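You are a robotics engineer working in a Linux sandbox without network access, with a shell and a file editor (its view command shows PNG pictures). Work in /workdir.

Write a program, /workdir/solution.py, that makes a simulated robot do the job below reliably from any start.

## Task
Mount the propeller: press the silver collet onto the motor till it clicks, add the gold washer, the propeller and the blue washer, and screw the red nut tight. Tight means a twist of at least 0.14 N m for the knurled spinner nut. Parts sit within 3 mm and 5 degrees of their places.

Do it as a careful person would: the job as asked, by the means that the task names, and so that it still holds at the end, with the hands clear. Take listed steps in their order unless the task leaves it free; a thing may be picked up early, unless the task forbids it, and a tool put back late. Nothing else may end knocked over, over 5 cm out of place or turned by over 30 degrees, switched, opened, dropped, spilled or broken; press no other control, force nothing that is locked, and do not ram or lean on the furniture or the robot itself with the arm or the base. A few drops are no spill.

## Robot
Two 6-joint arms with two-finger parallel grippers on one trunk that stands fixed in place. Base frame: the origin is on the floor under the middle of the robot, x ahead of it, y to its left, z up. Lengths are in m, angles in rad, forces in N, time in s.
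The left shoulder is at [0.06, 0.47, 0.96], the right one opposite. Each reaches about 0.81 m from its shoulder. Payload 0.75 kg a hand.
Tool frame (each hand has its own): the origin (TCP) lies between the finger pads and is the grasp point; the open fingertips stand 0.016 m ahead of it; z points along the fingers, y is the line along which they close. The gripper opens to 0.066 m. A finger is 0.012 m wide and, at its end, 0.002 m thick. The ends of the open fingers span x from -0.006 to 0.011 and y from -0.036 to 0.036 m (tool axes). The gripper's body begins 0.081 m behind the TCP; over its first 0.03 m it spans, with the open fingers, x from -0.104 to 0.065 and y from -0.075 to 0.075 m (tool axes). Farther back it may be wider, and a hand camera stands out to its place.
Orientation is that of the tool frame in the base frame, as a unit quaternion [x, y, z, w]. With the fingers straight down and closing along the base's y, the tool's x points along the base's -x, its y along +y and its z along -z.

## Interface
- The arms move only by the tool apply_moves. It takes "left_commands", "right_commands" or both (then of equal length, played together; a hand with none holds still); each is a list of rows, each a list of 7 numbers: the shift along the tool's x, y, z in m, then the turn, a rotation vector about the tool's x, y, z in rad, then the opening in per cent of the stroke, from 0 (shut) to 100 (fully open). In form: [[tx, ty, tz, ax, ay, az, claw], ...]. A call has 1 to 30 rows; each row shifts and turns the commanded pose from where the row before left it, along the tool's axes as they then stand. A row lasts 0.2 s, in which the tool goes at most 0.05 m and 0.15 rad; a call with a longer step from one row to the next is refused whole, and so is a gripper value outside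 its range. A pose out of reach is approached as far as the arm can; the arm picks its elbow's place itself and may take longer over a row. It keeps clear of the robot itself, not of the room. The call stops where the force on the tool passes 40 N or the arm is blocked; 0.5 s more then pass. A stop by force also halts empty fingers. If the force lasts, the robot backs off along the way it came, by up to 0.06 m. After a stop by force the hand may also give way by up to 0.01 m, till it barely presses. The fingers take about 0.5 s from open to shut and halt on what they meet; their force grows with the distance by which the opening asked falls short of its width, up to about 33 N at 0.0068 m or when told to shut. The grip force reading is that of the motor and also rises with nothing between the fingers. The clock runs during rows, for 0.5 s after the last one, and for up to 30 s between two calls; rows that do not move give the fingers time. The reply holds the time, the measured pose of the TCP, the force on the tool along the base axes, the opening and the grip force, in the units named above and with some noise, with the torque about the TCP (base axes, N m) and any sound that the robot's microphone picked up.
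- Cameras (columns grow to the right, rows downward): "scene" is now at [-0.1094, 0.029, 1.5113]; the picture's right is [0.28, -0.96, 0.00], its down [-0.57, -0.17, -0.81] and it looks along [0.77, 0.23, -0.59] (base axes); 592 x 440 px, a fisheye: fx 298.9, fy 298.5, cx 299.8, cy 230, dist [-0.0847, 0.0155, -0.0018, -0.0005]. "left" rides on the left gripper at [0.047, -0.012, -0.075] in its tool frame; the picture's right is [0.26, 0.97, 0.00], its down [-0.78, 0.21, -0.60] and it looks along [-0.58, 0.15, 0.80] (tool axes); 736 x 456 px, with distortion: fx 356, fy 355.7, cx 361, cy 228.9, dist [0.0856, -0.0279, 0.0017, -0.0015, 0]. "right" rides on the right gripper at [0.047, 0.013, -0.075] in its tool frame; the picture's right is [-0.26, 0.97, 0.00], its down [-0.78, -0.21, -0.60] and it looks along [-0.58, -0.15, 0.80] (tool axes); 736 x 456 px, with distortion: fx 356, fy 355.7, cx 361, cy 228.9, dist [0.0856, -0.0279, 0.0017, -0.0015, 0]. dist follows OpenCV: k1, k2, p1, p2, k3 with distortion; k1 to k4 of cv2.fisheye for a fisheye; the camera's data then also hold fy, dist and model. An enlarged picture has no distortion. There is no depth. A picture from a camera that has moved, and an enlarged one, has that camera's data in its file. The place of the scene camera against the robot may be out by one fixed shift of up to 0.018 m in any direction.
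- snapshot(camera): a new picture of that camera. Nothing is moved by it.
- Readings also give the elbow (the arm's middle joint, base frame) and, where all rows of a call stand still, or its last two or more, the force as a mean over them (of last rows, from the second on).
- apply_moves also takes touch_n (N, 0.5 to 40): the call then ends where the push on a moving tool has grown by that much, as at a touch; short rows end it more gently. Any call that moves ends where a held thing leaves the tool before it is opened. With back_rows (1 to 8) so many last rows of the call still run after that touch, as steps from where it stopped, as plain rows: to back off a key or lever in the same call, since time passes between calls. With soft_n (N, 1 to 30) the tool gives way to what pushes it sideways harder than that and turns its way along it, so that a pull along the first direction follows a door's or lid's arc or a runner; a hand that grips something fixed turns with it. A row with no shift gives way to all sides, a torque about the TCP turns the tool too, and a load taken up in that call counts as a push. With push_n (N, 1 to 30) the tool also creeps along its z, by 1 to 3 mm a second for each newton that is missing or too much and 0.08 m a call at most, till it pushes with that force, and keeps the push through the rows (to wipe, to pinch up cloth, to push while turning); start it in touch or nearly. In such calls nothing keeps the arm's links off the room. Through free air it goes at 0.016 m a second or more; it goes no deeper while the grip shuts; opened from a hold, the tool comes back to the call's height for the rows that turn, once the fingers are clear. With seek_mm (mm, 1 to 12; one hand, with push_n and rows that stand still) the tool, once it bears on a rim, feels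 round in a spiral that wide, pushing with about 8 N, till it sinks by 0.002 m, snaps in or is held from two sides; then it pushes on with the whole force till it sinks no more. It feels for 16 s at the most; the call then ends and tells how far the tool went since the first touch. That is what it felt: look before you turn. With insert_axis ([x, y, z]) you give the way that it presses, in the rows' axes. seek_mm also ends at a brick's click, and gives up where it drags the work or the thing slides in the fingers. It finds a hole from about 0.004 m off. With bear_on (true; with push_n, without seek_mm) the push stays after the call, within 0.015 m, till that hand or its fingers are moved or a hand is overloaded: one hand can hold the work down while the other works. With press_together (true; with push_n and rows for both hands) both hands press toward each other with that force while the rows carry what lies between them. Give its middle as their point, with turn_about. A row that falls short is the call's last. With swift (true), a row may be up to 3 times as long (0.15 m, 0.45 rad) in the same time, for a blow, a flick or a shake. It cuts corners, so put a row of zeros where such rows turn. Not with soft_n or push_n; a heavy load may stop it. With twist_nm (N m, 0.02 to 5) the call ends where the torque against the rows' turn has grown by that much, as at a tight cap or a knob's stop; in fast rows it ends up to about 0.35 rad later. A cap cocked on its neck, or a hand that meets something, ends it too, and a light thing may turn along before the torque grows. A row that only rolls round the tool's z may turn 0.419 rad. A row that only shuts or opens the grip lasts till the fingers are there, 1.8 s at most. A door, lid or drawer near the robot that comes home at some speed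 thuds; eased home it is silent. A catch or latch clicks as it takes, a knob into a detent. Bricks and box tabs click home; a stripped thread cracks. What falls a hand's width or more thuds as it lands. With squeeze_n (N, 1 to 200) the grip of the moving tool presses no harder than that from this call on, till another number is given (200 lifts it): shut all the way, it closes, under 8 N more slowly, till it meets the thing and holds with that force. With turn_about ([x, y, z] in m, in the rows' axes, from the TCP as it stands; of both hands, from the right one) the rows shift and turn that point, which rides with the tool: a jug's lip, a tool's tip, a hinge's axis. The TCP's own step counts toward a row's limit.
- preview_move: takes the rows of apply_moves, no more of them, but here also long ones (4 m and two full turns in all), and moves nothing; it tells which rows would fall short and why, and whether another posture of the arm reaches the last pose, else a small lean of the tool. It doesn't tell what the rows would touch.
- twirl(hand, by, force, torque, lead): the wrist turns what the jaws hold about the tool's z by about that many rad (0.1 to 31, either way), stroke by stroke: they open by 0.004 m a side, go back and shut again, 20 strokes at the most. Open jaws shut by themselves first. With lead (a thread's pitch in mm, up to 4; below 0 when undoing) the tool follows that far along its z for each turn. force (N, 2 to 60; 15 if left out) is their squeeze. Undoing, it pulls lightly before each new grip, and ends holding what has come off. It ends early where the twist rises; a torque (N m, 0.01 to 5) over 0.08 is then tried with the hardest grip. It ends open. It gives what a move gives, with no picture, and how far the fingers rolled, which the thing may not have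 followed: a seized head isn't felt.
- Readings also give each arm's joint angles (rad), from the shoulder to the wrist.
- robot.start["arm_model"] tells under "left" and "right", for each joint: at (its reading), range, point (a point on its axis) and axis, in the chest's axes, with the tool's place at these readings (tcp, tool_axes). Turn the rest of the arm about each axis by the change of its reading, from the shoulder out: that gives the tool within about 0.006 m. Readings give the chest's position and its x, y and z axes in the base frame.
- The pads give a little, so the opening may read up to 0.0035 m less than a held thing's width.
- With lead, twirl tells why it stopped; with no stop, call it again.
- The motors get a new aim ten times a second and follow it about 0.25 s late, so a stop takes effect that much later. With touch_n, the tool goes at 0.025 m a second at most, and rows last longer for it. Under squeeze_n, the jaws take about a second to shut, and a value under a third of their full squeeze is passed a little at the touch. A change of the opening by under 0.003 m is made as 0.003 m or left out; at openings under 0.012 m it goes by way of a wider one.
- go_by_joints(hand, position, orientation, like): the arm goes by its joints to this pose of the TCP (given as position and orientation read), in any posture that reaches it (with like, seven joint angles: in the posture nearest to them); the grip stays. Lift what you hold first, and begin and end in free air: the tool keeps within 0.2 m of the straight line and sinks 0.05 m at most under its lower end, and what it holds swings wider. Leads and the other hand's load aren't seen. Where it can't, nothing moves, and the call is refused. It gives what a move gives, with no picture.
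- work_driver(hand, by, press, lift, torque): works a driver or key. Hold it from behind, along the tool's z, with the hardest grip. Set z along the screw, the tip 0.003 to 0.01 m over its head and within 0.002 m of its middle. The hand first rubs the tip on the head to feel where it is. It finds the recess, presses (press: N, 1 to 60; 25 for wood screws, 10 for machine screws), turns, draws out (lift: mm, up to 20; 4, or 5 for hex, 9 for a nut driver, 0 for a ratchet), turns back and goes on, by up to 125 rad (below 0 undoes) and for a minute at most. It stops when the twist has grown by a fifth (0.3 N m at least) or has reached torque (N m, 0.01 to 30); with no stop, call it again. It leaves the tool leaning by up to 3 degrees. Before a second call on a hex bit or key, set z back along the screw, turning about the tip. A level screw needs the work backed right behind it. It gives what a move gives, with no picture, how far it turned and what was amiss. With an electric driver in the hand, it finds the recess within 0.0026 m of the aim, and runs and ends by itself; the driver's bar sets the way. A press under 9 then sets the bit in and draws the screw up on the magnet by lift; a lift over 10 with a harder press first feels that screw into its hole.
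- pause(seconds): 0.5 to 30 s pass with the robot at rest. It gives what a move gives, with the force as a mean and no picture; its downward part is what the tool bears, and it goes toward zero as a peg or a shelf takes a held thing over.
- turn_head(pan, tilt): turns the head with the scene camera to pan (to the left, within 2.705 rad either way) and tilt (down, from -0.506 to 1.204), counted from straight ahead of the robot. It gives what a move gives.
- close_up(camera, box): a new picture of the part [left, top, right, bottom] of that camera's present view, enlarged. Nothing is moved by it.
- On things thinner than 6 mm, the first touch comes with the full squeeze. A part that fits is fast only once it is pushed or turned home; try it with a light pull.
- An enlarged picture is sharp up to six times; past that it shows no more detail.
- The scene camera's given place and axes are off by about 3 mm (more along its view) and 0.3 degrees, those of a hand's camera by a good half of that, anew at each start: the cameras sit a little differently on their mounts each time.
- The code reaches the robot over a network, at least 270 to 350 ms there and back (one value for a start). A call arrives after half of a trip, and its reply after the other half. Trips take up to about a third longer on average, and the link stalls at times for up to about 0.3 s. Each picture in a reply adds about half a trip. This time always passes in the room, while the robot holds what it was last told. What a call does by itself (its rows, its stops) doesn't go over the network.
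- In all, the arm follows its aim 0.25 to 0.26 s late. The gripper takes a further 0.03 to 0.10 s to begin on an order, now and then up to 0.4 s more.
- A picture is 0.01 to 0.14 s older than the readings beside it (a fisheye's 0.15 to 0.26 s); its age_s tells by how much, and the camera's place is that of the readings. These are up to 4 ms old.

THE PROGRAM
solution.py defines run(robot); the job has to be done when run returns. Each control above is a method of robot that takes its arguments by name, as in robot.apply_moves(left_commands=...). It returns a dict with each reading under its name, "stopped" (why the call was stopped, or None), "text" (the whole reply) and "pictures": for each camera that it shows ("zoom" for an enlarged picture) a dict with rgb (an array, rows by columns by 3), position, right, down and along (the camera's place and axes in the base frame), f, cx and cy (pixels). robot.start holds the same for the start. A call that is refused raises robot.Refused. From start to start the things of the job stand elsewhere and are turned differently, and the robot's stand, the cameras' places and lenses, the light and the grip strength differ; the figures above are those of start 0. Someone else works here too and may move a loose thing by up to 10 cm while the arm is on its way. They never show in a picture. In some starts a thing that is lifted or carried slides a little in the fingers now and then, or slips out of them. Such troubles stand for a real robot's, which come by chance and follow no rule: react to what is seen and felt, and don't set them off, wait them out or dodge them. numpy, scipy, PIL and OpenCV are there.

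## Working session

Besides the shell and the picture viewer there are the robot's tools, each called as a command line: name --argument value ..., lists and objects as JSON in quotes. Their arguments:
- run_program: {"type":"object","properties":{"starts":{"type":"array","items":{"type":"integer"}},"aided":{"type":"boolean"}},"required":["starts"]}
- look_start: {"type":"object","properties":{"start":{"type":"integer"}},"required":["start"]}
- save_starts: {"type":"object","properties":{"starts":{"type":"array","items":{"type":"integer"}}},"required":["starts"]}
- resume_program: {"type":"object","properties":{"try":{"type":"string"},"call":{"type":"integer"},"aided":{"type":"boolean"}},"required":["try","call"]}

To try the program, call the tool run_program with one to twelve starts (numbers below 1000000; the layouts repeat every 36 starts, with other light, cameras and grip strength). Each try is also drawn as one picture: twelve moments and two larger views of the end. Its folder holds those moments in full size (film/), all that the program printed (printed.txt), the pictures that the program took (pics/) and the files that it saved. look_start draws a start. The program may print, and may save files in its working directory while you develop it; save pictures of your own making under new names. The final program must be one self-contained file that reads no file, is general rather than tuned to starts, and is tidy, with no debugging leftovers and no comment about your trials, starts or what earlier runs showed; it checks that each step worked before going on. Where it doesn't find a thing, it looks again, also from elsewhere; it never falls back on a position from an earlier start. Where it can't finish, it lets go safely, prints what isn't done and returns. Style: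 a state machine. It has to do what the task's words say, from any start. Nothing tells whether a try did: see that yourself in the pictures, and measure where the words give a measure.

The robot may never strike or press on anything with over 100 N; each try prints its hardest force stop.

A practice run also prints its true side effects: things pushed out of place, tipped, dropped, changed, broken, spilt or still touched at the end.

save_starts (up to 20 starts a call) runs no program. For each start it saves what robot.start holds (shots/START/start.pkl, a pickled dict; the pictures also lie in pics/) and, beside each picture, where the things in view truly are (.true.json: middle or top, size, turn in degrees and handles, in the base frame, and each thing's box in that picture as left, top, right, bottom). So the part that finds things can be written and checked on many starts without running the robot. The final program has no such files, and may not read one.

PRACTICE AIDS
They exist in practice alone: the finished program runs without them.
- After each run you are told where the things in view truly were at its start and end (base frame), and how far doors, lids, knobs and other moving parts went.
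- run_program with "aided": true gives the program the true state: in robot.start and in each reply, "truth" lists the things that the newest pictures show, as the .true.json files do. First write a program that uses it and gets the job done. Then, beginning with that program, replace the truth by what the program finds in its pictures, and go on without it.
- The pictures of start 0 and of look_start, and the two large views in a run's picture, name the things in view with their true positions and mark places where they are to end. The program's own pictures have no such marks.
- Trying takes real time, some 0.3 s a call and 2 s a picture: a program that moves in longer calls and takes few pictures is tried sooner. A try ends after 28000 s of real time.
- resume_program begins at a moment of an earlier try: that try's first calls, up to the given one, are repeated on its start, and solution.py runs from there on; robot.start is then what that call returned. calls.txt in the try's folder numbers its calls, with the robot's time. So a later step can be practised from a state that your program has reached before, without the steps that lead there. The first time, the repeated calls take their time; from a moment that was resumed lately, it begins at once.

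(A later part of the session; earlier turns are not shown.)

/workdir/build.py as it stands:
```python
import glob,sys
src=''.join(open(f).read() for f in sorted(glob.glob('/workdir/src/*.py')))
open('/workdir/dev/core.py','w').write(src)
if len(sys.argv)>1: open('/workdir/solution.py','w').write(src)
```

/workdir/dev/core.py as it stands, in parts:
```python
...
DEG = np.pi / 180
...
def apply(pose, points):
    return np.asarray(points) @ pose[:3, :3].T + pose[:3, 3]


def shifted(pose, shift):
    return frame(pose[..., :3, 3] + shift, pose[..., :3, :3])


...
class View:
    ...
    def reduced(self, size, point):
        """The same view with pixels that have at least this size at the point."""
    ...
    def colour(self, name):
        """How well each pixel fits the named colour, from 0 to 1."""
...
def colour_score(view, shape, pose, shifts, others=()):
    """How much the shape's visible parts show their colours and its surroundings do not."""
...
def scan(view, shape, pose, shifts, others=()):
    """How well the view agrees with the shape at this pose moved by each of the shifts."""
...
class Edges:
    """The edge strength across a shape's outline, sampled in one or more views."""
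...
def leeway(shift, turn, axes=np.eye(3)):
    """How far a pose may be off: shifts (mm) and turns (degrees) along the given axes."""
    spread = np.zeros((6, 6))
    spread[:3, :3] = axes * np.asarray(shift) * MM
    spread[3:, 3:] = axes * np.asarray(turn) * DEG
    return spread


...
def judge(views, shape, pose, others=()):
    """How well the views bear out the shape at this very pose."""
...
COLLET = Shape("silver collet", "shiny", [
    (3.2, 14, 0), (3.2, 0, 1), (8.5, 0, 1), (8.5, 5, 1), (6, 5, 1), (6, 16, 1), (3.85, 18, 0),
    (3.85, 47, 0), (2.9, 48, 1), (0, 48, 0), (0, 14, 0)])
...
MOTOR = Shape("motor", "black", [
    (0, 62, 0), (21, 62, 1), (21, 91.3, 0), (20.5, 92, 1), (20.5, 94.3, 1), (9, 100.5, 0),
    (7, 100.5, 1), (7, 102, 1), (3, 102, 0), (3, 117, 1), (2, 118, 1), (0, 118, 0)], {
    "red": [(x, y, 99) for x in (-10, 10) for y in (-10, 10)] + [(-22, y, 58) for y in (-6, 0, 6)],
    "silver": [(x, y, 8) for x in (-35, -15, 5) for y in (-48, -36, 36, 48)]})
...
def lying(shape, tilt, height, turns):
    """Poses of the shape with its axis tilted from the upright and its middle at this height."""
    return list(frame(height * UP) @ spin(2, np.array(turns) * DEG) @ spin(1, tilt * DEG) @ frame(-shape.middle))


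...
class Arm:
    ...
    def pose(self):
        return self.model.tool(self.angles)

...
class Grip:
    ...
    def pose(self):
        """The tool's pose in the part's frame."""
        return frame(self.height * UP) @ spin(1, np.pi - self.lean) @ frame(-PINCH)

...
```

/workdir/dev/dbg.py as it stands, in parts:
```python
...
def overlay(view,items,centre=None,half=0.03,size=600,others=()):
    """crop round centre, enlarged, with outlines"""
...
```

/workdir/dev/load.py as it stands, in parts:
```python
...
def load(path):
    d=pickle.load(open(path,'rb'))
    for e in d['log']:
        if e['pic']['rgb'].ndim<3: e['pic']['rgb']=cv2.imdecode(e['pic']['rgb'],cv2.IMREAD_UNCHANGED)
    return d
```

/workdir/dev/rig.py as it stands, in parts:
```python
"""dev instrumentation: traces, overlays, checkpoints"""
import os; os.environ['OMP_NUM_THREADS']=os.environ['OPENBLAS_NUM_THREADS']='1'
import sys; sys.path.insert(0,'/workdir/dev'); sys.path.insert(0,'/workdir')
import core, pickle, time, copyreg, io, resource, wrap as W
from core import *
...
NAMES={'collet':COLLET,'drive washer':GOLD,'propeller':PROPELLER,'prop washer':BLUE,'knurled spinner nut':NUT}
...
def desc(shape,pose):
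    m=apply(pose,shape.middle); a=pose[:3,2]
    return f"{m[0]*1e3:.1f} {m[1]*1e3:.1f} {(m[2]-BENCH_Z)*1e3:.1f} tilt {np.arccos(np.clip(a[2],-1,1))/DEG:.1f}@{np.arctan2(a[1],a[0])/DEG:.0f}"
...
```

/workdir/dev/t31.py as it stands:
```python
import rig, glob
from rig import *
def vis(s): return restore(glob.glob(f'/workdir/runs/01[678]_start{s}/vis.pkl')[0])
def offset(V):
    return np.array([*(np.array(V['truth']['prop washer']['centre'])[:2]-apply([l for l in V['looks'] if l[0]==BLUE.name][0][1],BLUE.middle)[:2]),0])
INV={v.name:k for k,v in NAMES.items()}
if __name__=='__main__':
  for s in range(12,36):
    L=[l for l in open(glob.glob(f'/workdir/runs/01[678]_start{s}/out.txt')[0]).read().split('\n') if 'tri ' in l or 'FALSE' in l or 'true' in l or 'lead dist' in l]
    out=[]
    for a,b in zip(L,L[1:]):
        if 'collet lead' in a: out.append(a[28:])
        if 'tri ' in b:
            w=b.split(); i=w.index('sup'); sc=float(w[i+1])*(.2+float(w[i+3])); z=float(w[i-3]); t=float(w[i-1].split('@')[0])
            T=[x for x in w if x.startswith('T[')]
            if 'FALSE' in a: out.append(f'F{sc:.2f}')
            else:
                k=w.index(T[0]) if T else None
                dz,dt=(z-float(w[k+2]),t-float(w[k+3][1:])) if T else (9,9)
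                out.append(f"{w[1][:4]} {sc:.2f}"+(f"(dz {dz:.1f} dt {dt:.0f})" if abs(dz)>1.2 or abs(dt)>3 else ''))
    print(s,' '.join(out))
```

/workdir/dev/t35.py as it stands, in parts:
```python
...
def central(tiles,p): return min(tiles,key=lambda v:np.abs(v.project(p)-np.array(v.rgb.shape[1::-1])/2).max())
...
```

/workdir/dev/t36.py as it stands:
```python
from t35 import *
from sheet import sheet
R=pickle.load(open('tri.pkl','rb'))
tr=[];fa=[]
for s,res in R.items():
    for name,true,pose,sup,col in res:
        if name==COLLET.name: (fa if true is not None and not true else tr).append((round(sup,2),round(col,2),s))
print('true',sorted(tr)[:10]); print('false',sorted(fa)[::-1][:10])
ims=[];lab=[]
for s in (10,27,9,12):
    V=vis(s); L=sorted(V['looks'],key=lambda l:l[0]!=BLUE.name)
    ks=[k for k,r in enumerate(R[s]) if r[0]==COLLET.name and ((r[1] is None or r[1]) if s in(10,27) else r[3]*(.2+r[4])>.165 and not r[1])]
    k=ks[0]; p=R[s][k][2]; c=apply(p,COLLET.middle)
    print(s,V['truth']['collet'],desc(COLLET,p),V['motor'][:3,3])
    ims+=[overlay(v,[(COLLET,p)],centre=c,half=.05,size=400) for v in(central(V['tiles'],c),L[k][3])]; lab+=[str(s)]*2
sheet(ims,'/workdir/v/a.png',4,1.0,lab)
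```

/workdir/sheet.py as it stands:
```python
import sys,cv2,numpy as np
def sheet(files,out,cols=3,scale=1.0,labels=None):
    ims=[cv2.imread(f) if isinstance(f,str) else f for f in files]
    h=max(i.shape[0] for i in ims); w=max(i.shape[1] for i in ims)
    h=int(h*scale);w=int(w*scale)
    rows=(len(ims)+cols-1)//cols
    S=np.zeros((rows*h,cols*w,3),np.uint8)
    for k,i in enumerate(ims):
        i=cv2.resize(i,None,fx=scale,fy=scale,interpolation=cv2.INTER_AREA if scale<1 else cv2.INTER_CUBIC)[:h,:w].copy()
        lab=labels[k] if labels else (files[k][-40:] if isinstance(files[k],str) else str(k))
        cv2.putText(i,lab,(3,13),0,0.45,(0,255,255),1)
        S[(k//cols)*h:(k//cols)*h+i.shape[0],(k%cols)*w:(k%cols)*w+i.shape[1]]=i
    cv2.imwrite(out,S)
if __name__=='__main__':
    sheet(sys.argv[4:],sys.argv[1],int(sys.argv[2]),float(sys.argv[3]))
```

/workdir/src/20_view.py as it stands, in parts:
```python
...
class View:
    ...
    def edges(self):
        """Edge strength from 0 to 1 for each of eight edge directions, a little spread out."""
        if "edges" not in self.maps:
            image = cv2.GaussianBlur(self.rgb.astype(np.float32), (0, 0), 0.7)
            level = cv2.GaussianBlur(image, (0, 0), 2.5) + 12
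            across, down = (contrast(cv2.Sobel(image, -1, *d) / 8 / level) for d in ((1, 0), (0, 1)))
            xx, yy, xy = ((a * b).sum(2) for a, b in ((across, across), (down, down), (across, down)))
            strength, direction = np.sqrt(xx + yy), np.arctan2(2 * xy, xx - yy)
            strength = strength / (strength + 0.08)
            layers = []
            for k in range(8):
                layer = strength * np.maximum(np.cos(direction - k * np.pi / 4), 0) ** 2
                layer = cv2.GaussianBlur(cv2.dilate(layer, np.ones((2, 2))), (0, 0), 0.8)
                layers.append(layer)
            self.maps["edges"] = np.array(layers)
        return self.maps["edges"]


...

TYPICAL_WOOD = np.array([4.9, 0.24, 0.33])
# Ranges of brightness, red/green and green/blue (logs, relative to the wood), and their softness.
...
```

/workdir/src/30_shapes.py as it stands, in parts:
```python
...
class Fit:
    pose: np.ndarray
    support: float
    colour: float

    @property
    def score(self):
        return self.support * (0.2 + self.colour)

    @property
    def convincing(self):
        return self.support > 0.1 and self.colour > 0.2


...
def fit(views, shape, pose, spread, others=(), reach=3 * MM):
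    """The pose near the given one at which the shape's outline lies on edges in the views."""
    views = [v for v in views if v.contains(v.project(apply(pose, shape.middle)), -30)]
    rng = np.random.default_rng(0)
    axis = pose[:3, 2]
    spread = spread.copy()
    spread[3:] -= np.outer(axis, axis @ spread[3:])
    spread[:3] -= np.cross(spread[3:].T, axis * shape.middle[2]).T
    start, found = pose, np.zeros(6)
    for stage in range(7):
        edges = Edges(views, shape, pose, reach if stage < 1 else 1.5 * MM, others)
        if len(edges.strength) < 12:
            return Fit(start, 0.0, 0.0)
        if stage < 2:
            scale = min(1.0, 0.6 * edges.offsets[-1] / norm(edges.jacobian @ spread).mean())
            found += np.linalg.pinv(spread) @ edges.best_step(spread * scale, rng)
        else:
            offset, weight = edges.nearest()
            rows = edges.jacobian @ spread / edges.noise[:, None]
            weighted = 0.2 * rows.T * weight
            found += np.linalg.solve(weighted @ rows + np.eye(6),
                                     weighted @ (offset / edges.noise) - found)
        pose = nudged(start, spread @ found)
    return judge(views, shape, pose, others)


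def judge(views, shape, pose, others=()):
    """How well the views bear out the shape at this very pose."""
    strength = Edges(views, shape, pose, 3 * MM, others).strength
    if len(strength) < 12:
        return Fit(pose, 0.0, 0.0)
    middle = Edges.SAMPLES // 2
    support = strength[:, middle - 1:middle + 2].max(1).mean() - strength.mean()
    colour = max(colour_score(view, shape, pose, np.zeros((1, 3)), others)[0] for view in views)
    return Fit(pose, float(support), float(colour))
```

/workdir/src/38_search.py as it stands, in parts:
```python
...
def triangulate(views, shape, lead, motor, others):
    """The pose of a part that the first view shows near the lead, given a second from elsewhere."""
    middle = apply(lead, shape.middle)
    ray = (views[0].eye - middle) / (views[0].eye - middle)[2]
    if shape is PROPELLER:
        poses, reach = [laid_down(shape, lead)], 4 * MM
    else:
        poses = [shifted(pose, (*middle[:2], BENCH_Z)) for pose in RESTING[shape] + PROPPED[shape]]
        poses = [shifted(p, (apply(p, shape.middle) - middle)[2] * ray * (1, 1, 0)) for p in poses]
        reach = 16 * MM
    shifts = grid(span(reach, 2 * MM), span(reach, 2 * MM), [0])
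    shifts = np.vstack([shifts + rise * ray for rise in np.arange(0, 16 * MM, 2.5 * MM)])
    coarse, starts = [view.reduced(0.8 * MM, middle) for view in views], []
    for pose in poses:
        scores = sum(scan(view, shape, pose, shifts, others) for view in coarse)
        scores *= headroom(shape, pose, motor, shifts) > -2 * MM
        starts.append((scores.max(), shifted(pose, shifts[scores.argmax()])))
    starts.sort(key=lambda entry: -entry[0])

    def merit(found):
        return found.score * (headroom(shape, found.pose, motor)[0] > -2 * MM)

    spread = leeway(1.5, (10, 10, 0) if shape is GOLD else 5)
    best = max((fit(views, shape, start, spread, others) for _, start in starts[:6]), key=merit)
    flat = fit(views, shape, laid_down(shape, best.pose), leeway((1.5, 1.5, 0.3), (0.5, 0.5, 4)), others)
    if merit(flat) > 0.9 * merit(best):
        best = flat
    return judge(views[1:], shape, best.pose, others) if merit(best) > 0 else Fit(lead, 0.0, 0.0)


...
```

```bash
cd /workdir/dev; sed -i 's/for s in (10,27,9,12):/for s in (10,12,14,4):/; s/if s in(10,27) else r\[3\]\*(.2+r\[4\])>.165/if s in(10,27) else r[3]*(.2+r[4])>.14/' t36.py; python3 t36.py; python3 -c "
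from t31 import *
print(vis(10)['truth'].keys()); print([ (n,t) for n,t in vis(10)['truth'].items() if n not in NAMES])"; ls ../shots | head -50 | tr '\n' ' '
```

```text
true [(0.21, 0.6, 10), (0.21, 0.87, 4), (0.21, 0.88, 20), (0.21, 0.92, 24), (0.22, 0.79, 12), (0.22, 0.91, 14), (0.22, 0.92, 17), (0.23, 0.78, 32), (0.23, 0.99, 13), (0.24, 0.74, 11)]
false [(0.24, 0.42, 4), (0.23, 0.55, 14), (0.2, 0.51, 34), (0.2, 0.46, 21), (0.2, 0.19, 26), (0.19, 0.73, 12), (0.18, 0.65, 10), (0.18, 0.4, 18), (0.18, 0.3, 10), (0.18, 0.29, 3)]
10 {'name': 'collet', 'centre': [0.446, 0.208, 0.874], 'size': [0.017, 0.017, 0.048], 'yaw': -90.0, 'tilt': 96, 'foot_top_z': [0.861, 0.887]} 436.5 210.9 16.6 tilt 102.9@4 [0.5 0.3 0.9]
12 {'name': 'collet', 'centre': [0.349, 0.037, 0.866], 'size': [0.017, 0.017, 0.048], 'yaw': -174.0, 'tilt': 96, 'foot_top_z': [0.853, 0.879]} 463.4 73.7 15.9 tilt 101.7@87 [0.5 0.1 0.9]
14 {'name': 'collet', 'centre': [0.344, -0.041, 0.866], 'size': [0.017, 0.017, 0.048], 'yaw': -65.0, 'tilt': 96, 'foot_top_z': [0.853, 0.879]} 493.1 -175.2 24.6 tilt 103.5@87 [ 0.5 -0.1  0.9]
4 {'name': 'collet', 'centre': [0.384, -0.07, 0.866], 'size': [0.017, 0.017, 0.048], 'yaw': 173.0, 'tilt': 96, 'foot_top_z': [0.853, 0.879]} 446.4 71.0 17.8 tilt 100.4@88 [0.4 0.1 0.9]
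dict_keys(['drive washer', 'propeller', 'prop washer', 'collet', 'knurled spinner nut', 'peg block', 'transmitter switch', 'spare wing rib', 'multimeter lead', 'flight battery', 'multimeter plug', 'long black supply lead', 'long red supply lead', 'battery plug', 'radio receiver', 'controller power lead', 'red battery lead', 'black battery lead', 'flight controller', 'multimeter dial', 'charge lead plug', 'multimeter', 'fire tray', 'charge lead', 'sanding block', 'yellow data tail', 'teal data tail', 'lilac data tail', 'receiver plug', 'blue tape wrap', 'black heat-shrink', 'black receiver wire', 'white receiver wire', 'orange receiver wire', 'parts dish'])
[('peg block', {'name': 'peg block', 'centre': [0.42, 0.115, 0.872], 'size': [0.104, 0.104, 0.025], 'yaw': -90.0, 'tilt': 0, 'foot_top_z': [0.86, 0.885]}), ('transmitter switch', {'name': 'transmitter switch', 'centre': [0.629, -0.645, 0.905], 'handles': [[0.628, -0.645, 0.907]], 'moves': 'turns', 'axis': [0.0, 1.0, 0.0], 'pivot': [0.629, -0.645, 0.904], 'now': -12.0, 'shut_open': [-12.0, 12.0]}), ('spare wing rib', {'name': 'spare wing rib', 'centre': [0.6, 0.505, 0.862], 'size': [0.176, 0.053, 0.003], 'yaw': -87.0, 'tilt': 0, 'foot_top_z': [0.86, 0.863]}), ('multimeter lead', {'name': 'multimeter lead', 'centre': [0.615, 0.348, 0.868], 'corners': [[0.68, 0.37, 0.9], [0.584, 0.391, 0.862], [0.583, 0.316, 0.862], [0.664, 0.29, 0.864]], 'top_z': 0.9}), ('flight battery', {'name': 'flight battery', 'centre': [0.616, -0.138, 0.876], 'size': [0.104, 0.034, 0.032], 'yaw': -90.0, 'tilt': 0, 'foot_top_z': [0.86, 0.892]}), ('multimeter plug', {'name': 'multimeter plug', 'centre': [0.673, 0.29, 0.864], 'size': [0.008, 0.016, 0.016], 'yaw': 21.0, 'tilt': 90, 'foot_top_z': [0.86, 0.868]}), ('long black supply lead', {'name': 'long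 black supply lead', 'centre': [0.654, -0.13, 0.863], 'corners': [[0.898, 0.023, 0.888], [0.629, -0.018, 0.861], [0.566, -0.298, 0.861], [0.658, -0.393, 0.863]], 'top_z': 0.888}), ('long red supply lead', {'name': 'long red supply lead', 'centre': [0.656, -0.135, 0.863], 'corners': [[0.898, -0.005, 0.888], [0.631, -0.022, 0.861], [0.57, -0.298, 0.861], [0.662, -0.389, 0.863]], 'top_z': 0.888}), ('battery plug', {'name': 'battery plug', 'centre': [0.616, -0.174, 0.894], 'size': [0.008, 0.016, 0.016], 'yaw': -90.0, 'tilt': 0, 'foot_top_z': [0.886, 0.903]}), ('radio receiver', {'name': 'radio receiver', 'centre': [0.68, -0.161, 0.865], 'size': [0.069, 0.025, 0.011], 'yaw': -90.0, 'tilt': 0, 'foot_top_z': [0.86, 0.871]}), ('controller power lead', {'name': 'controller power lead', 'centre': [0.693, -0.171, 0.863], 'corners': [[0.752, -0.247, 0.866], [0.716, -0.115, 0.861], [0.663, -0.118, 0.861], [0.655, -0.253, 0.868]], 'top_z': 0.868}), ('red battery lead', {'name': 'red battery lead', 'centre': [0.651, -0.277, 0.871], 'corners': [[0.753, -0.265, 0.869], [0.62, -0.174, 0.903], [0.589, -0.258, 0.862], [0.68, -0.345, 0.862]], 'top_z': 0.914}), ('black battery lead', {'name': 'black battery lead', 'centre': [0.648, -0.284, 0.871], 'corners': [[0.749, -0.269, 0.874], [0.612, -0.174, 0.903], [0.582, -0.26, 0.862], [0.684, -0.357, 0.862]], 'top_z': 0.915}), ('flight controller', {'name': 'flight controller', 'centre': [0.663, -0.288, 0.869], 'size': [0.052, 0.019, 0.083], 'yaw': 46.0, 'tilt': 90, 'foot_top_z': [0.86, 0.879]}), ('multimeter dial', {'name': 'multimeter dial', 'centre': [0.746, 0.37, 0.902], 'handles': [[0.746, 0.37, 0.903]], 'moves': 'turns', 'axis': [0.0, 0.0, -1.0], 'pivot': [0.746, 0.37, 0.894], 'now': -50.0, 'shut_open': [-50.0, 50.0]}), ('charge lead plug', {'name':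 'charge lead plug', 'centre': [0.764, 0.16, 0.864], 'size': [0.008, 0.016, 0.016], 'yaw': -37.0, 'tilt': 90, 'foot_top_z': [0.86, 0.868]}), ('multimeter', {'name': 'multimeter', 'centre': [0.76, 0.37, 0.882], 'size': [0.084, 0.16, 0.044], 'yaw': -90.0, 'tilt': 0, 'foot_top_z': [0.86, 0.904]}), ('fire tray', {'name': 'fire tray', 'centre': [0.778, 0.085, 0.874], 'size': [0.084, 0.136, 0.028], 'yaw': -90.0, 'tilt': 0, 'foot_top_z': [0.86, 0.888]}), ('charge lead', {'name': 'charge lead', 'centre': [0.832, 0.213, 0.864], 'corners': [[0.894, 0.22, 0.878], [0.828, 0.269, 0.862], [0.773, 0.16, 0.864], [0.818, 0.158, 0.862]], 'top_z': 0.878}), ('sanding block', {'name': 'sanding block', 'centre': [0.728, 0.505, 0.875], 'size': [0.11, 0.062, 0.03], 'yaw': -88.0, 'tilt': 0, 'foot_top_z': [0.86, 0.89]}), ('yellow data tail', {'name': 'yellow data tail', 'centre': [0.685, -0.314, 0.895], 'corners': [[0.698, -0.338, 0.906], [0.673, -0.296, 0.879], [0.673, -0.296, 0.879], [0.698, -0.338, 0.906]], 'top_z': 0.906}), ('teal data tail', {'name': 'teal data tail', 'centre': [0.685, -0.316, 0.893], 'corners': [[0.698, -0.341, 0.902], [0.671, -0.298, 0.879], [0.671, -0.298, 0.879], [0.698, -0.341, 0.902]], 'top_z': 0.902}), ('lilac data tail', {'name': 'lilac data tail', 'centre': [0.687, -0.313, 0.891], 'corners': [[0.699, -0.338, 0.899], [0.674, -0.294, 0.879], [0.674, -0.294, 0.879], [0.699, -0.338, 0.899]], 'top_z': 0.899}), ('receiver plug', {'name': 'receiver plug', 'centre': [0.679, -0.334, 0.868], 'size': [0.002, 0.008, 0.014], 'yaw': 46.0, 'tilt': 90, 'foot_top_z': [0.864, 0.872]}), ('blue tape wrap', {'name': 'blue tape wrap', 'centre': [0.669, -0.389, 0.863], 'size': [0.014, 0.007, 0.005], 'yaw': -166.0, 'tilt': 0, 'foot_top_z': [0.86, 0.865]}), ('black heat-shrink', {'name': 'black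 heat-shrink', 'centre': [0.703, -0.349, 0.904], 'size': [0.027, 0.015, 0.014], 'yaw': -90.0, 'tilt': 0, 'foot_top_z': [0.897, 0.911]}), ('black receiver wire', {'name': 'black receiver wire', 'centre': [0.699, -0.281, 0.872], 'corners': [[0.716, -0.338, 0.88], [0.675, -0.195, 0.866], [0.675, -0.195, 0.866], [0.686, -0.341, 0.866]], 'top_z': 0.882}), ('white receiver wire', {'name': 'white receiver wire', 'centre': [0.7, -0.279, 0.871], 'corners': [[0.718, -0.332, 0.875], [0.678, -0.195, 0.866], [0.678, -0.195, 0.866], [0.686, -0.341, 0.868]], 'top_z': 0.876}), ('orange receiver wire', {'name': 'orange receiver wire', 'centre': [0.701, -0.281, 0.873], 'corners': [[0.718, -0.334, 0.878], [0.68, -0.195, 0.866], [0.68, -0.195, 0.866], [0.686, -0.341, 0.871]], 'top_z': 0.879}), ('parts dish', {'name': 'parts dish', 'centre': [0.842, 0.505, 0.881], 'size': [0.15, 0.146, 0.042], 'yaw': -90.0, 'tilt': 0, 'foot_top_z': [0.86, 0.902]})]
0 1 10 11 12 13 14 15 16 17 18 19 2 20 21 22 23 24 25 26 27 28 29 3 30 31 32 33 34 35 4 5 6 7 8 9 
```

View /workdir/v/a.png

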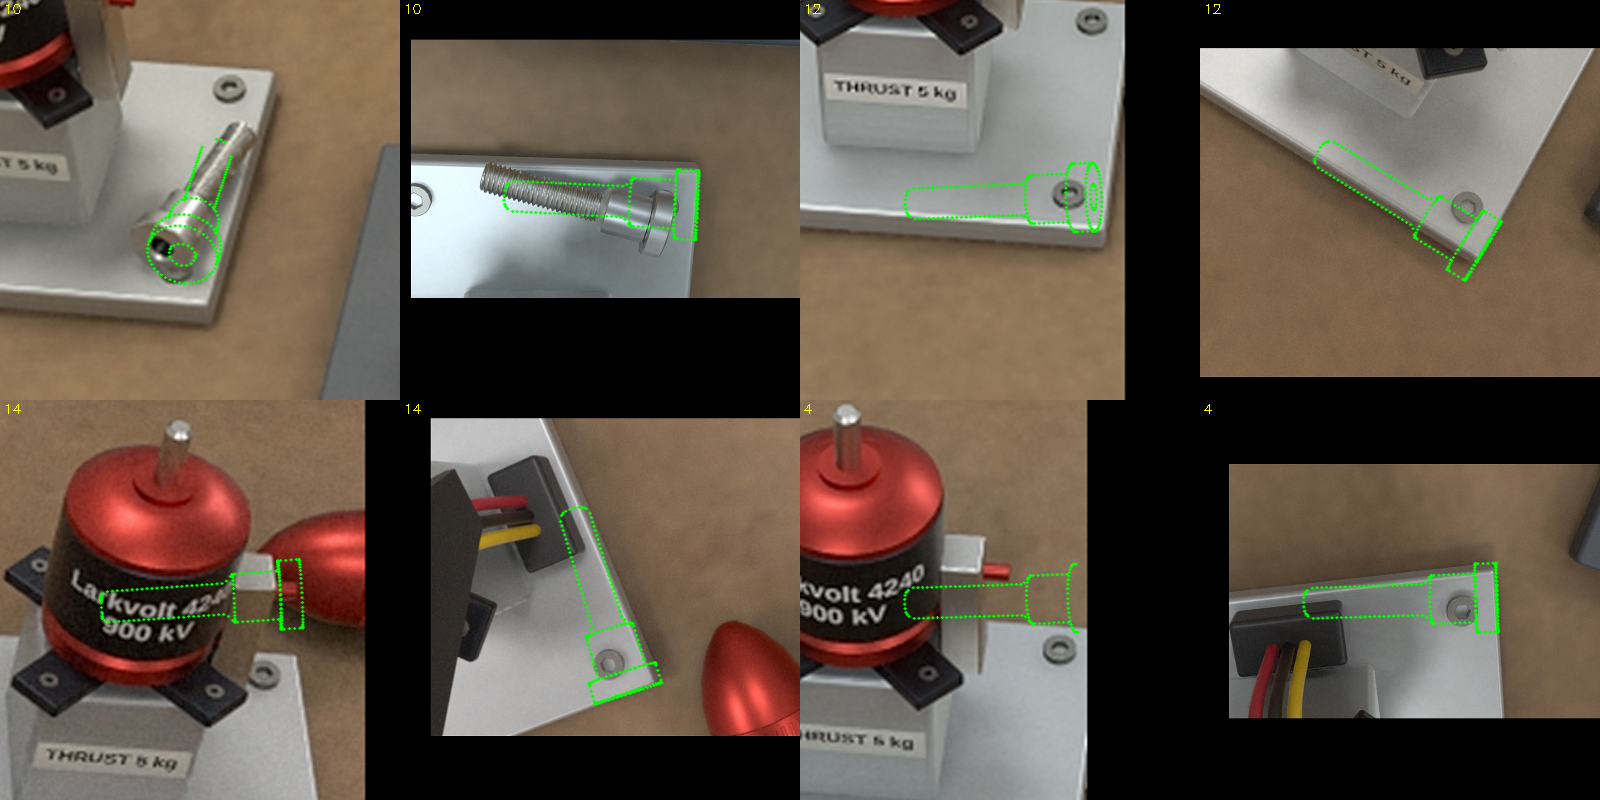

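```bash
cd /workdir/dev; cat > t37.py <<'E'
from t35 import *
R=pickle.load(open('tri.pkl','rb'))
rows=[]
for s in range(36):
    V=vis(s); L=sorted(V['looks'],key=lambda l:l[0]!=BLUE.name); oth=[(MOTOR,V['motor'])]
    for l,r in zip(L,R[s]):
        if r[0]!=COLLET.name: continue
        views=[central(V['tiles'],apply(l[1],COLLET.middle)),l[3]]
        p=r[2]; tag='T' if r[1] is None or r[1] else 'F'
        ps=[(tag if s!=10 else 'F',p)]
        if s==10 and tag=='T':
            best=max((fit(views,COLLET,shifted(q,(0.4445,0.2095,BENCH_Z)),leeway(1.5,5),oth) for q in core.lying(COLLET,96,14*MM,range(-24,1,6))),key=lambda f:f.score)
            print(desc(COLLET,best.pose),best.score,'wrong',judge(views,COLLET,p,oth).score); ps.append(('T',best.pose))
            for q in (best.pose,p): print([scan(v.reduced(.8*MM,q[:3,3]),COLLET,q,np.zeros((1,3)),oth) for v in views])
        for tag,p in ps:
            J=[judge([v],COLLET,p,oth) for v in views]
            st=Edges(views[1:],COLLET,p,3*MM,oth).strength
            q=np.quantile(st[:,19:22].max(1),0.3) if len(st) else 0
            rows.append((tag,s,J[0].support,J[0].colour,J[1].support,J[1].colour,np.sqrt(max(J[0].score,0)*max(J[1].score,0)),q))
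for tag,sg in(('T',1),('F',-1)):
    print(tag)
    for r in sorted([r for r in rows if r[0]==tag],key=lambda r:sg*r[6])[:9]: print(r[1],np.round(r[2:],2).tolist())
E
python3 t37.py
```

```text
442.2 210.7 13.3 tilt 96.1@-14 0.13176013394957833 wrong 0.12249163141202185
[array([0.2], dtype=float32), array([0.2], dtype=float32)]
[array([0.2], dtype=float32), array([0.3], dtype=float32)]
T
10 [0.16, 0.27, 0.19, 0.53, 0.1, 0.39]
5 [0.12, 0.73, 0.24, 0.86, 0.17, 0.42]
17 [0.13, 0.71, 0.22, 0.92, 0.17, 0.51]
19 [0.17, 0.41, 0.3, 0.94, 0.19, 0.49]
27 [0.21, 0.54, 0.28, 0.67, 0.19, 0.54]
14 [0.16, 0.73, 0.22, 0.91, 0.19, 0.49]
35 [0.14, 0.65, 0.28, 0.97, 0.2, 0.5]
18 [0.16, 0.78, 0.24, 0.88, 0.2, 0.46]
21 [0.18, 0.57, 0.27, 0.92, 0.2, 0.53]
F
21 [0.12, 0.48, 0.2, 0.46, 0.1, 0.08]
18 [0.13, 0.53, 0.12, 0.67, 0.1, 0.14]
34 [0.1, 0.49, 0.2, 0.51, 0.1, 0.12]
1 [0.19, 0.5, 0.08, 0.62, 0.1, 0.13]
32 [0.13, 0.66, 0.1, 0.6, 0.09, 0.14]
31 [0.15, 0.23, 0.15, 0.61, 0.09, 0.19]
27 [0.18, 0.82, 0.08, 0.35, 0.09, 0.14]
11 [0.12, 0.43, 0.13, 0.58, 0.09, 0.12]
3 [0.11, 0.77, 0.15, 0.27, 0.09, 0.1]
```

```bash
cd /workdir; python3 - <<'E'
p='src/30_shapes.py'; s=open(p).read()
s=s.replace('''    pose: np.ndarray
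    support: float
    colour: float

    @property
    def score(self):
        return self.support * (0.2 + self.colour)
''','''    """A pose, with how strong the edges along its outline are, what share of the outline has an
    edge at all, and how well the colours agree."""

    pose: np.ndarray
    support: float = 0.0
    coverage: float = 0.0
    colour: float = 0.0

    @property
    def score(self):
        return self.support * self.coverage ** 2 * (0.2 + self.colour)
''')
s=s.replace("return Fit(start, 0.0, 0.0)","return Fit(start)").replace("return Fit(pose, 0.0, 0.0)","return Fit(pose)")
s=s.replace('''    support = strength[:, middle - 1:middle + 2].max(1).mean() - strength.mean()
''','''    along = strength[:, middle - 1:middle + 2].max(1)
''').replace("return Fit(pose, float(support), float(colour))","return Fit(pose, along.mean() - strength.mean(), np.mean(along > 0.25), colour)")
open(p,'w').write(s)
p='src/38_search.py'; s=open(p).read()
s=s.replace("Fit(lead, 0.0, 0.0)","Fit(lead)").replace("starts[:6]","starts[:8]")
open(p,'w').write(s)
p='src/20_view.py'; s=open(p).read()
s=s.replace("strength = strength / (strength + 0.08)","strength = np.minimum(strength / (strength + 0.08), CAP)")
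s=s.replace("TYPICAL_WOOD =","import os\nCAP=float(os.environ.get('CAP',1))\nTYPICAL_WOOD =")
open(p,'w').write(s)
E
python3 build.py; cd dev; cat > t38.py <<'E'
from t35 import *
def one(s):
    V=vis(s); out=[]; oth=[(MOTOR,V['motor'])]
    for name,p,true,v,_ in V['looks']:
        if name!=COLLET.name: continue
        sh=COLLET; T=V['truth']['collet']
        f=triangulate([central(V['tiles'],apply(p,sh.middle)),v],sh,p,V['motor'],oth)
        m=apply(f.pose,sh.middle); c=np.array(T['centre']); tilt=np.arccos(np.clip(f.pose[2,2],-1,1))/DEG
        e=(m+offset(V)-c)*1e3
        out.append(('T' if true is None or true else 'F',s,*np.round([f.score,f.support,f.coverage,f.colour,e[2],tilt-T['tilt']],2).tolist()))
    return out
if __name__=='__main__':
    R=sum(Pool(2).map(one,[1,4,5,7,9,10,11,12,14,17,18,21,23,27,29,31,32,34],1),[])
    print('T',*sorted([r for r in R if r[0]=='T'],key=lambda r:r[2])[:6],sep='\n')
    print('err',*[r for r in R if r[0]=='T' and (abs(r[6])>1 or abs(r[7])>3)],sep='\n')
    print('F',*sorted([r for r in R if r[0]=='F'],key=lambda r:-r[2])[:5],sep='\n')
    print('maxcov',max(r[4] for r in R if r[0]=='F'))
E
for c in 1 0.4; do echo CAP $c; CAP=$c python3 t38.py; done
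```

```text
CAP 1
T
('T', 10, 0.1, 0.22, 0.81, 0.49, 1.87, 10.42)
('T', 4, 0.15, 0.21, 0.82, 0.87, -0.15, 0.16)
('T', 32, 0.21, 0.23, 0.97, 0.78, -0.5, -0.23)
('T', 11, 0.22, 0.24, 0.98, 0.74, 0.06, -0.18)
('T', 5, 0.24, 0.24, 0.98, 0.86, -1.22, -0.37)
('T', 7, 0.24, 0.31, 1.0, 0.58, 0.35, -0.0)
err
('T', 5, 0.24, 0.24, 0.98, 0.86, -1.22, -0.37)
('T', 10, 0.1, 0.22, 0.81, 0.49, 1.87, 10.42)
('T', 12, 0.24, 0.24, 1.0, 0.79, 1.2, -0.83)
('T', 34, 0.35, 0.34, 0.97, 0.92, -0.83, 3.31)
F
('F', 14, 0.08, 0.23, 0.68, 0.55, 18.6, 7.53)
('F', 4, 0.07, 0.24, 0.67, 0.42, 11.79, 4.43)
('F', 10, 0.06, 0.23, 0.64, 0.39, 8.4, -9.16)
('F', 10, 0.04, 0.18, 0.65, 0.3, 11.93, 15.25)
('F', 12, 0.04, 0.16, 0.52, 0.7, 8.35, 3.01)
maxcov 0.76
CAP 0.4
T
('T', 10, 0.1, 0.22, 0.81, 0.49, 1.87, 10.42)
('T', 4, 0.15, 0.21, 0.82, 0.87, -0.15, 0.16)
('T', 12, 0.21, 0.22, 0.99, 0.79, 0.12, 0.18)
('T', 32, 0.21, 0.23, 0.97, 0.78, -0.5, -0.23)
('T', 11, 0.22, 0.24, 0.98, 0.74, 0.06, -0.18)
('T', 5, 0.24, 0.24, 0.98, 0.86, -1.22, -0.37)
err
('T', 5, 0.24, 0.24, 0.98, 0.86, -1.22, -0.37)
('T', 10, 0.1, 0.22, 0.81, 0.49, 1.87, 10.42)
('T', 34, 0.35, 0.34, 0.97, 0.92, -0.83, 3.31)
F
('F', 14, 0.08, 0.23, 0.68, 0.55, 18.6, 7.53)
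('F', 4, 0.06, 0.24, 0.65, 0.44, 10.46, 3.88)
('F', 10, 0.06, 0.23, 0.64, 0.39, 8.4, -9.16)
('F', 10, 0.04, 0.18, 0.65, 0.3, 11.93, 15.25)
('F', 31, 0.04, 0.1, 0.76, 0.48, 4.54, -10.54)
maxcov 0.76
```

```bash
cd /workdir/dev; cat > t39.py <<'E'
from t35 import *
from sheet import sheet
ims=[]
for s in (10,4):
    V=vis(s); oth=[(MOTOR,V['motor'])]
    l=[l for l in V['looks'] if l[0]==COLLET.name and (l[2] is None or l[2])][0]
    views=[central(V['tiles'],apply(l[1],COLLET.middle)),l[3]]
    f0=core.fit
    def fit2(v,sh,p,*a,**k):
        f=f0(v,sh,p,*a,**k); print(desc(sh,p),'->',desc(sh,f.pose),np.round([f.score,f.support,f.coverage,f.colour],2).tolist()); return f
    core.fit=fit2
    f=triangulate(views,COLLET,l[1],V['motor'],oth); ps=[f.pose]
    if s==10:
        best=max((fit2(views,COLLET,shifted(q,(0.4445,0.2095,BENCH_Z)),leeway(1.5,5),oth) for q in core.lying(COLLET,96,14*MM,range(-24,1,6))),key=lambda f:f.score); ps.append(best.pose)
    core.fit=f0
    ims+=[overlay(v,[(COLLET,p) for p in ps],half=.035,size=450) for v in views]
sheet(ims,'/workdir/v/a.png',4,1.0,['10','10','4','4'])
E
CAP=0.4 python3 t39.py
```

```text
436.7 209.9 17.5 tilt 109.0@0 -> 436.4 210.1 16.3 tilt 104.6@-2 [0.08, 0.17, 0.86, 0.47]
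434.7 207.9 17.5 tilt 109.0@-12 -> 436.0 206.7 15.9 tilt 106.4@-3 [0.08, 0.16, 0.87, 0.49]
435.3 205.4 19.0 tilt 84.0@180 -> 436.5 206.0 17.5 tilt 82.4@-177 [0.07, 0.12, 0.8, 0.75]
440.3 207.2 13.5 tilt 96.0@-24 -> 442.2 209.5 13.3 tilt 95.9@-20 [0.07, 0.14, 0.87, 0.46]
434.7 211.9 17.5 tilt 109.0@12 -> 436.5 210.9 16.6 tilt 102.9@4 [0.08, 0.15, 0.78, 0.6]
434.3 205.2 13.5 tilt 96.0@180 -> 434.8 207.5 11.8 tilt 95.4@-180 [0.08, 0.12, 0.8, 0.75]
435.8 205.6 18.5 tilt 96.0@-12 -> 437.4 206.1 17.4 tilt 97.4@-7 [0.07, 0.13, 0.83, 0.51]
429.3 201.4 19.0 tilt 84.0@-168 -> 429.3 203.5 18.7 tilt 75.4@-173 [0.05, 0.1, 0.76, 0.66]
436.0 206.7 6.0 tilt 96.0@-3 -> 435.4 209.5 6.1 tilt 95.9@-4 [0.05, 0.11, 0.79, 0.44]
444.5 209.5 14.0 tilt 96.0@-24 -> 442.2 209.5 13.4 tilt 95.7@-20 [0.07, 0.14, 0.86, 0.47]
444.5 209.5 14.0 tilt 96.0@-18 -> 442.2 210.7 13.3 tilt 96.1@-14 [0.11, 0.18, 0.9, 0.53]
444.5 209.5 14.0 tilt 96.0@-12 -> 442.0 210.2 12.7 tilt 95.8@-8 [0.07, 0.15, 0.87, 0.45]
444.5 209.5 14.0 tilt 96.0@-6 -> 442.4 209.8 13.0 tilt 95.1@-4 [0.09, 0.17, 0.88, 0.46]
444.5 209.5 14.0 tilt 96.0@0 -> 442.3 209.1 13.0 tilt 96.3@-0 [0.08, 0.16, 0.85, 0.48]
383.6 -74.7 6.0 tilt 96.0@96 -> 382.8 -74.6 5.5 tilt 95.7@95 [0.18, 0.19, 0.91, 0.93]
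383.2 -74.3 9.0 tilt 84.0@96 -> 382.7 -73.6 7.0 tilt 87.3@95 [0.19, 0.21, 0.9, 0.9]
385.6 -74.7 6.0 tilt 96.0@84 -> 384.6 -74.6 5.7 tilt 96.8@93 [0.17, 0.19, 0.88, 0.92]
382.4 -76.1 10.0 tilt 109.0@84 -> 382.1 -74.3 8.9 tilt 101.2@90 [0.14, 0.18, 0.82, 0.92]
382.4 -76.1 10.0 tilt 109.0@96 -> 382.9 -74.9 6.1 tilt 98.1@95 [0.18, 0.2, 0.89, 0.93]
381.2 -74.3 9.0 tilt 84.0@108 -> 382.7 -73.4 8.0 tilt 86.9@100 [0.13, 0.18, 0.83, 0.86]
381.6 -74.7 6.0 tilt 96.0@108 -> 381.2 -74.0 4.8 tilt 91.5@105 [0.08, 0.13, 0.79, 0.76]
383.2 -74.3 9.0 tilt 84.0@-84 -> 382.1 -74.1 9.1 tilt 81.6@-84 [0.04, 0.1, 0.66, 0.7]
382.8 -74.6 6.0 tilt 96.0@95 -> 382.8 -74.6 5.9 tilt 96.2@95 [0.18, 0.19, 0.9, 0.92]
```

View /workdir/v/a.png

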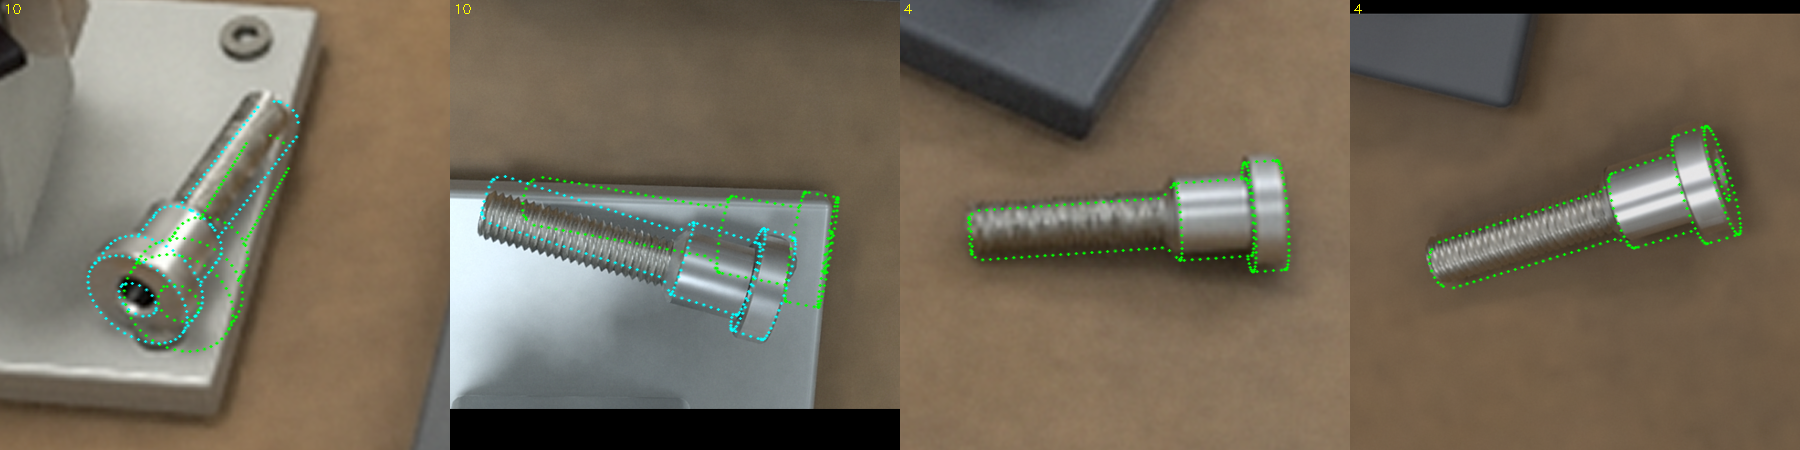

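```bash
cd /workdir/dev; cat > t39.py <<'E'
from t35 import *
from sheet import sheet
ims=[]
s=10
V=vis(s); oth=[(MOTOR,V['motor'])]
l=[l for l in V['looks'] if l[0]==COLLET.name and (l[2] is None or l[2])][0]
views=[central(V['tiles'],apply(l[1],COLLET.middle)),l[3]]
F=[]
for x in(441,443):
  for y in(205,207,209):
    for z in(13,15):
      for q in core.lying(COLLET,96,z*MM,(-20,-14)): F.append(fit(views,COLLET,shifted(q,(x*MM,y*MM,BENCH_Z)),leeway(.7,2),oth))
F.sort(key=lambda f:-f.score)
for f in F[:6]: print(desc(COLLET,f.pose),np.round([f.score,f.support,f.coverage,f.colour],2).tolist())
p=F[0].pose
for v in views:
    c=v.reduced(.8*MM,p[:3,3]); print(scan(c,COLLET,p,np.zeros((1,3)),oth),colour_score(c,COLLET,p,np.zeros((1,3)),oth))
ims+=[overlay(v,[(COLLET,p)],half=.035,size=450) for v in views]
for v in views:
    c=v.reduced(.8*MM,p[:3,3]); c.rgb=np.dstack([(c.colour('shiny')*255).astype(np.uint8)]*3); ims.append(overlay(c,[(COLLET,p)],half=.035,size=450))
sheet(ims,'/workdir/v/a.png',4,1.0,['10']*4)
E
CAP=0.4 python3 t39.py
```

```text
442.2 210.6 13.3 tilt 96.2@-15 [0.11, 0.18, 0.9, 0.53]
441.8 209.6 13.2 tilt 97.8@-19 [0.08, 0.16, 0.86, 0.47]
441.4 207.2 12.7 tilt 97.4@-10 [0.08, 0.16, 0.9, 0.43]
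441.5 206.9 13.5 tilt 96.0@-10 [0.08, 0.14, 0.89, 0.46]
442.1 209.4 13.6 tilt 95.7@-19 [0.08, 0.15, 0.88, 0.45]
441.4 206.9 13.1 tilt 96.3@-10 [0.08, 0.14, 0.9, 0.46]
[0.1] [0.3]
[0.2] [0.6]
```

View /workdir/v/a.png

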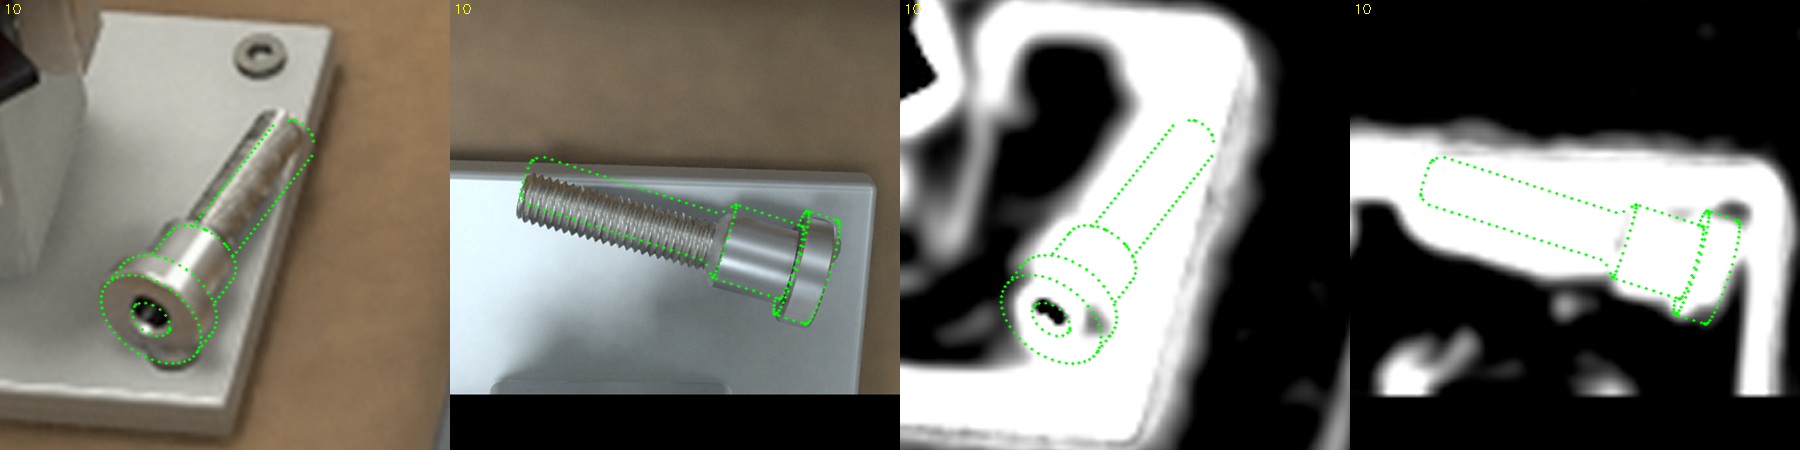

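```bash
cd /workdir/dev; cat > t39.py <<'E'
from t35 import *
from sheet import sheet
ims=[]
s=10
V=vis(s); oth=[(MOTOR,V['motor'])]
l=[l for l in V['looks'] if l[0]==COLLET.name and (l[2] is None or l[2])][0]
views=[central(V['tiles'],apply(l[1],COLLET.middle)),l[3]]
for v in views:
  F=[]
  for x in(441,443):
    for y in(206,208,210):
      for q in core.lying(COLLET,96,14*MM,(-22,-18,-14,-10)): F.append(fit([v],COLLET,shifted(q,(x*MM,y*MM,BENCH_Z)),leeway((.7,.7,.1),(.5,.5,2)),oth))
  F.sort(key=lambda f:-f.score)
  for f in F[:4]: print(desc(COLLET,f.pose),np.round([f.score,f.support,f.coverage,f.colour],2).tolist())
  ims+=[overlay(w,[(COLLET,F[0].pose)],half=.035,size=450) for w in views]
sheet(ims,'/workdir/v/a.png',4,1.0,['10']*4)
E
CAP=0.4 python3 t39.py
```

```text
441.2 209.0 14.0 tilt 96.1@-18 [0.08, 0.14, 1.0, 0.37]
441.4 209.0 14.0 tilt 95.8@-18 [0.08, 0.15, 0.99, 0.36]
441.2 209.0 14.0 tilt 96.0@-18 [0.08, 0.14, 0.99, 0.37]
441.1 208.7 14.0 tilt 96.0@-19 [0.08, 0.14, 0.99, 0.37]
442.6 212.0 14.0 tilt 96.2@-12 [0.21, 0.31, 0.98, 0.5]
442.9 212.0 14.0 tilt 95.9@-13 [0.19, 0.31, 0.94, 0.5]
442.3 210.1 14.0 tilt 96.0@-6 [0.12, 0.25, 0.85, 0.46]
442.2 210.1 14.0 tilt 96.0@-6 [0.12, 0.25, 0.86, 0.45]
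```

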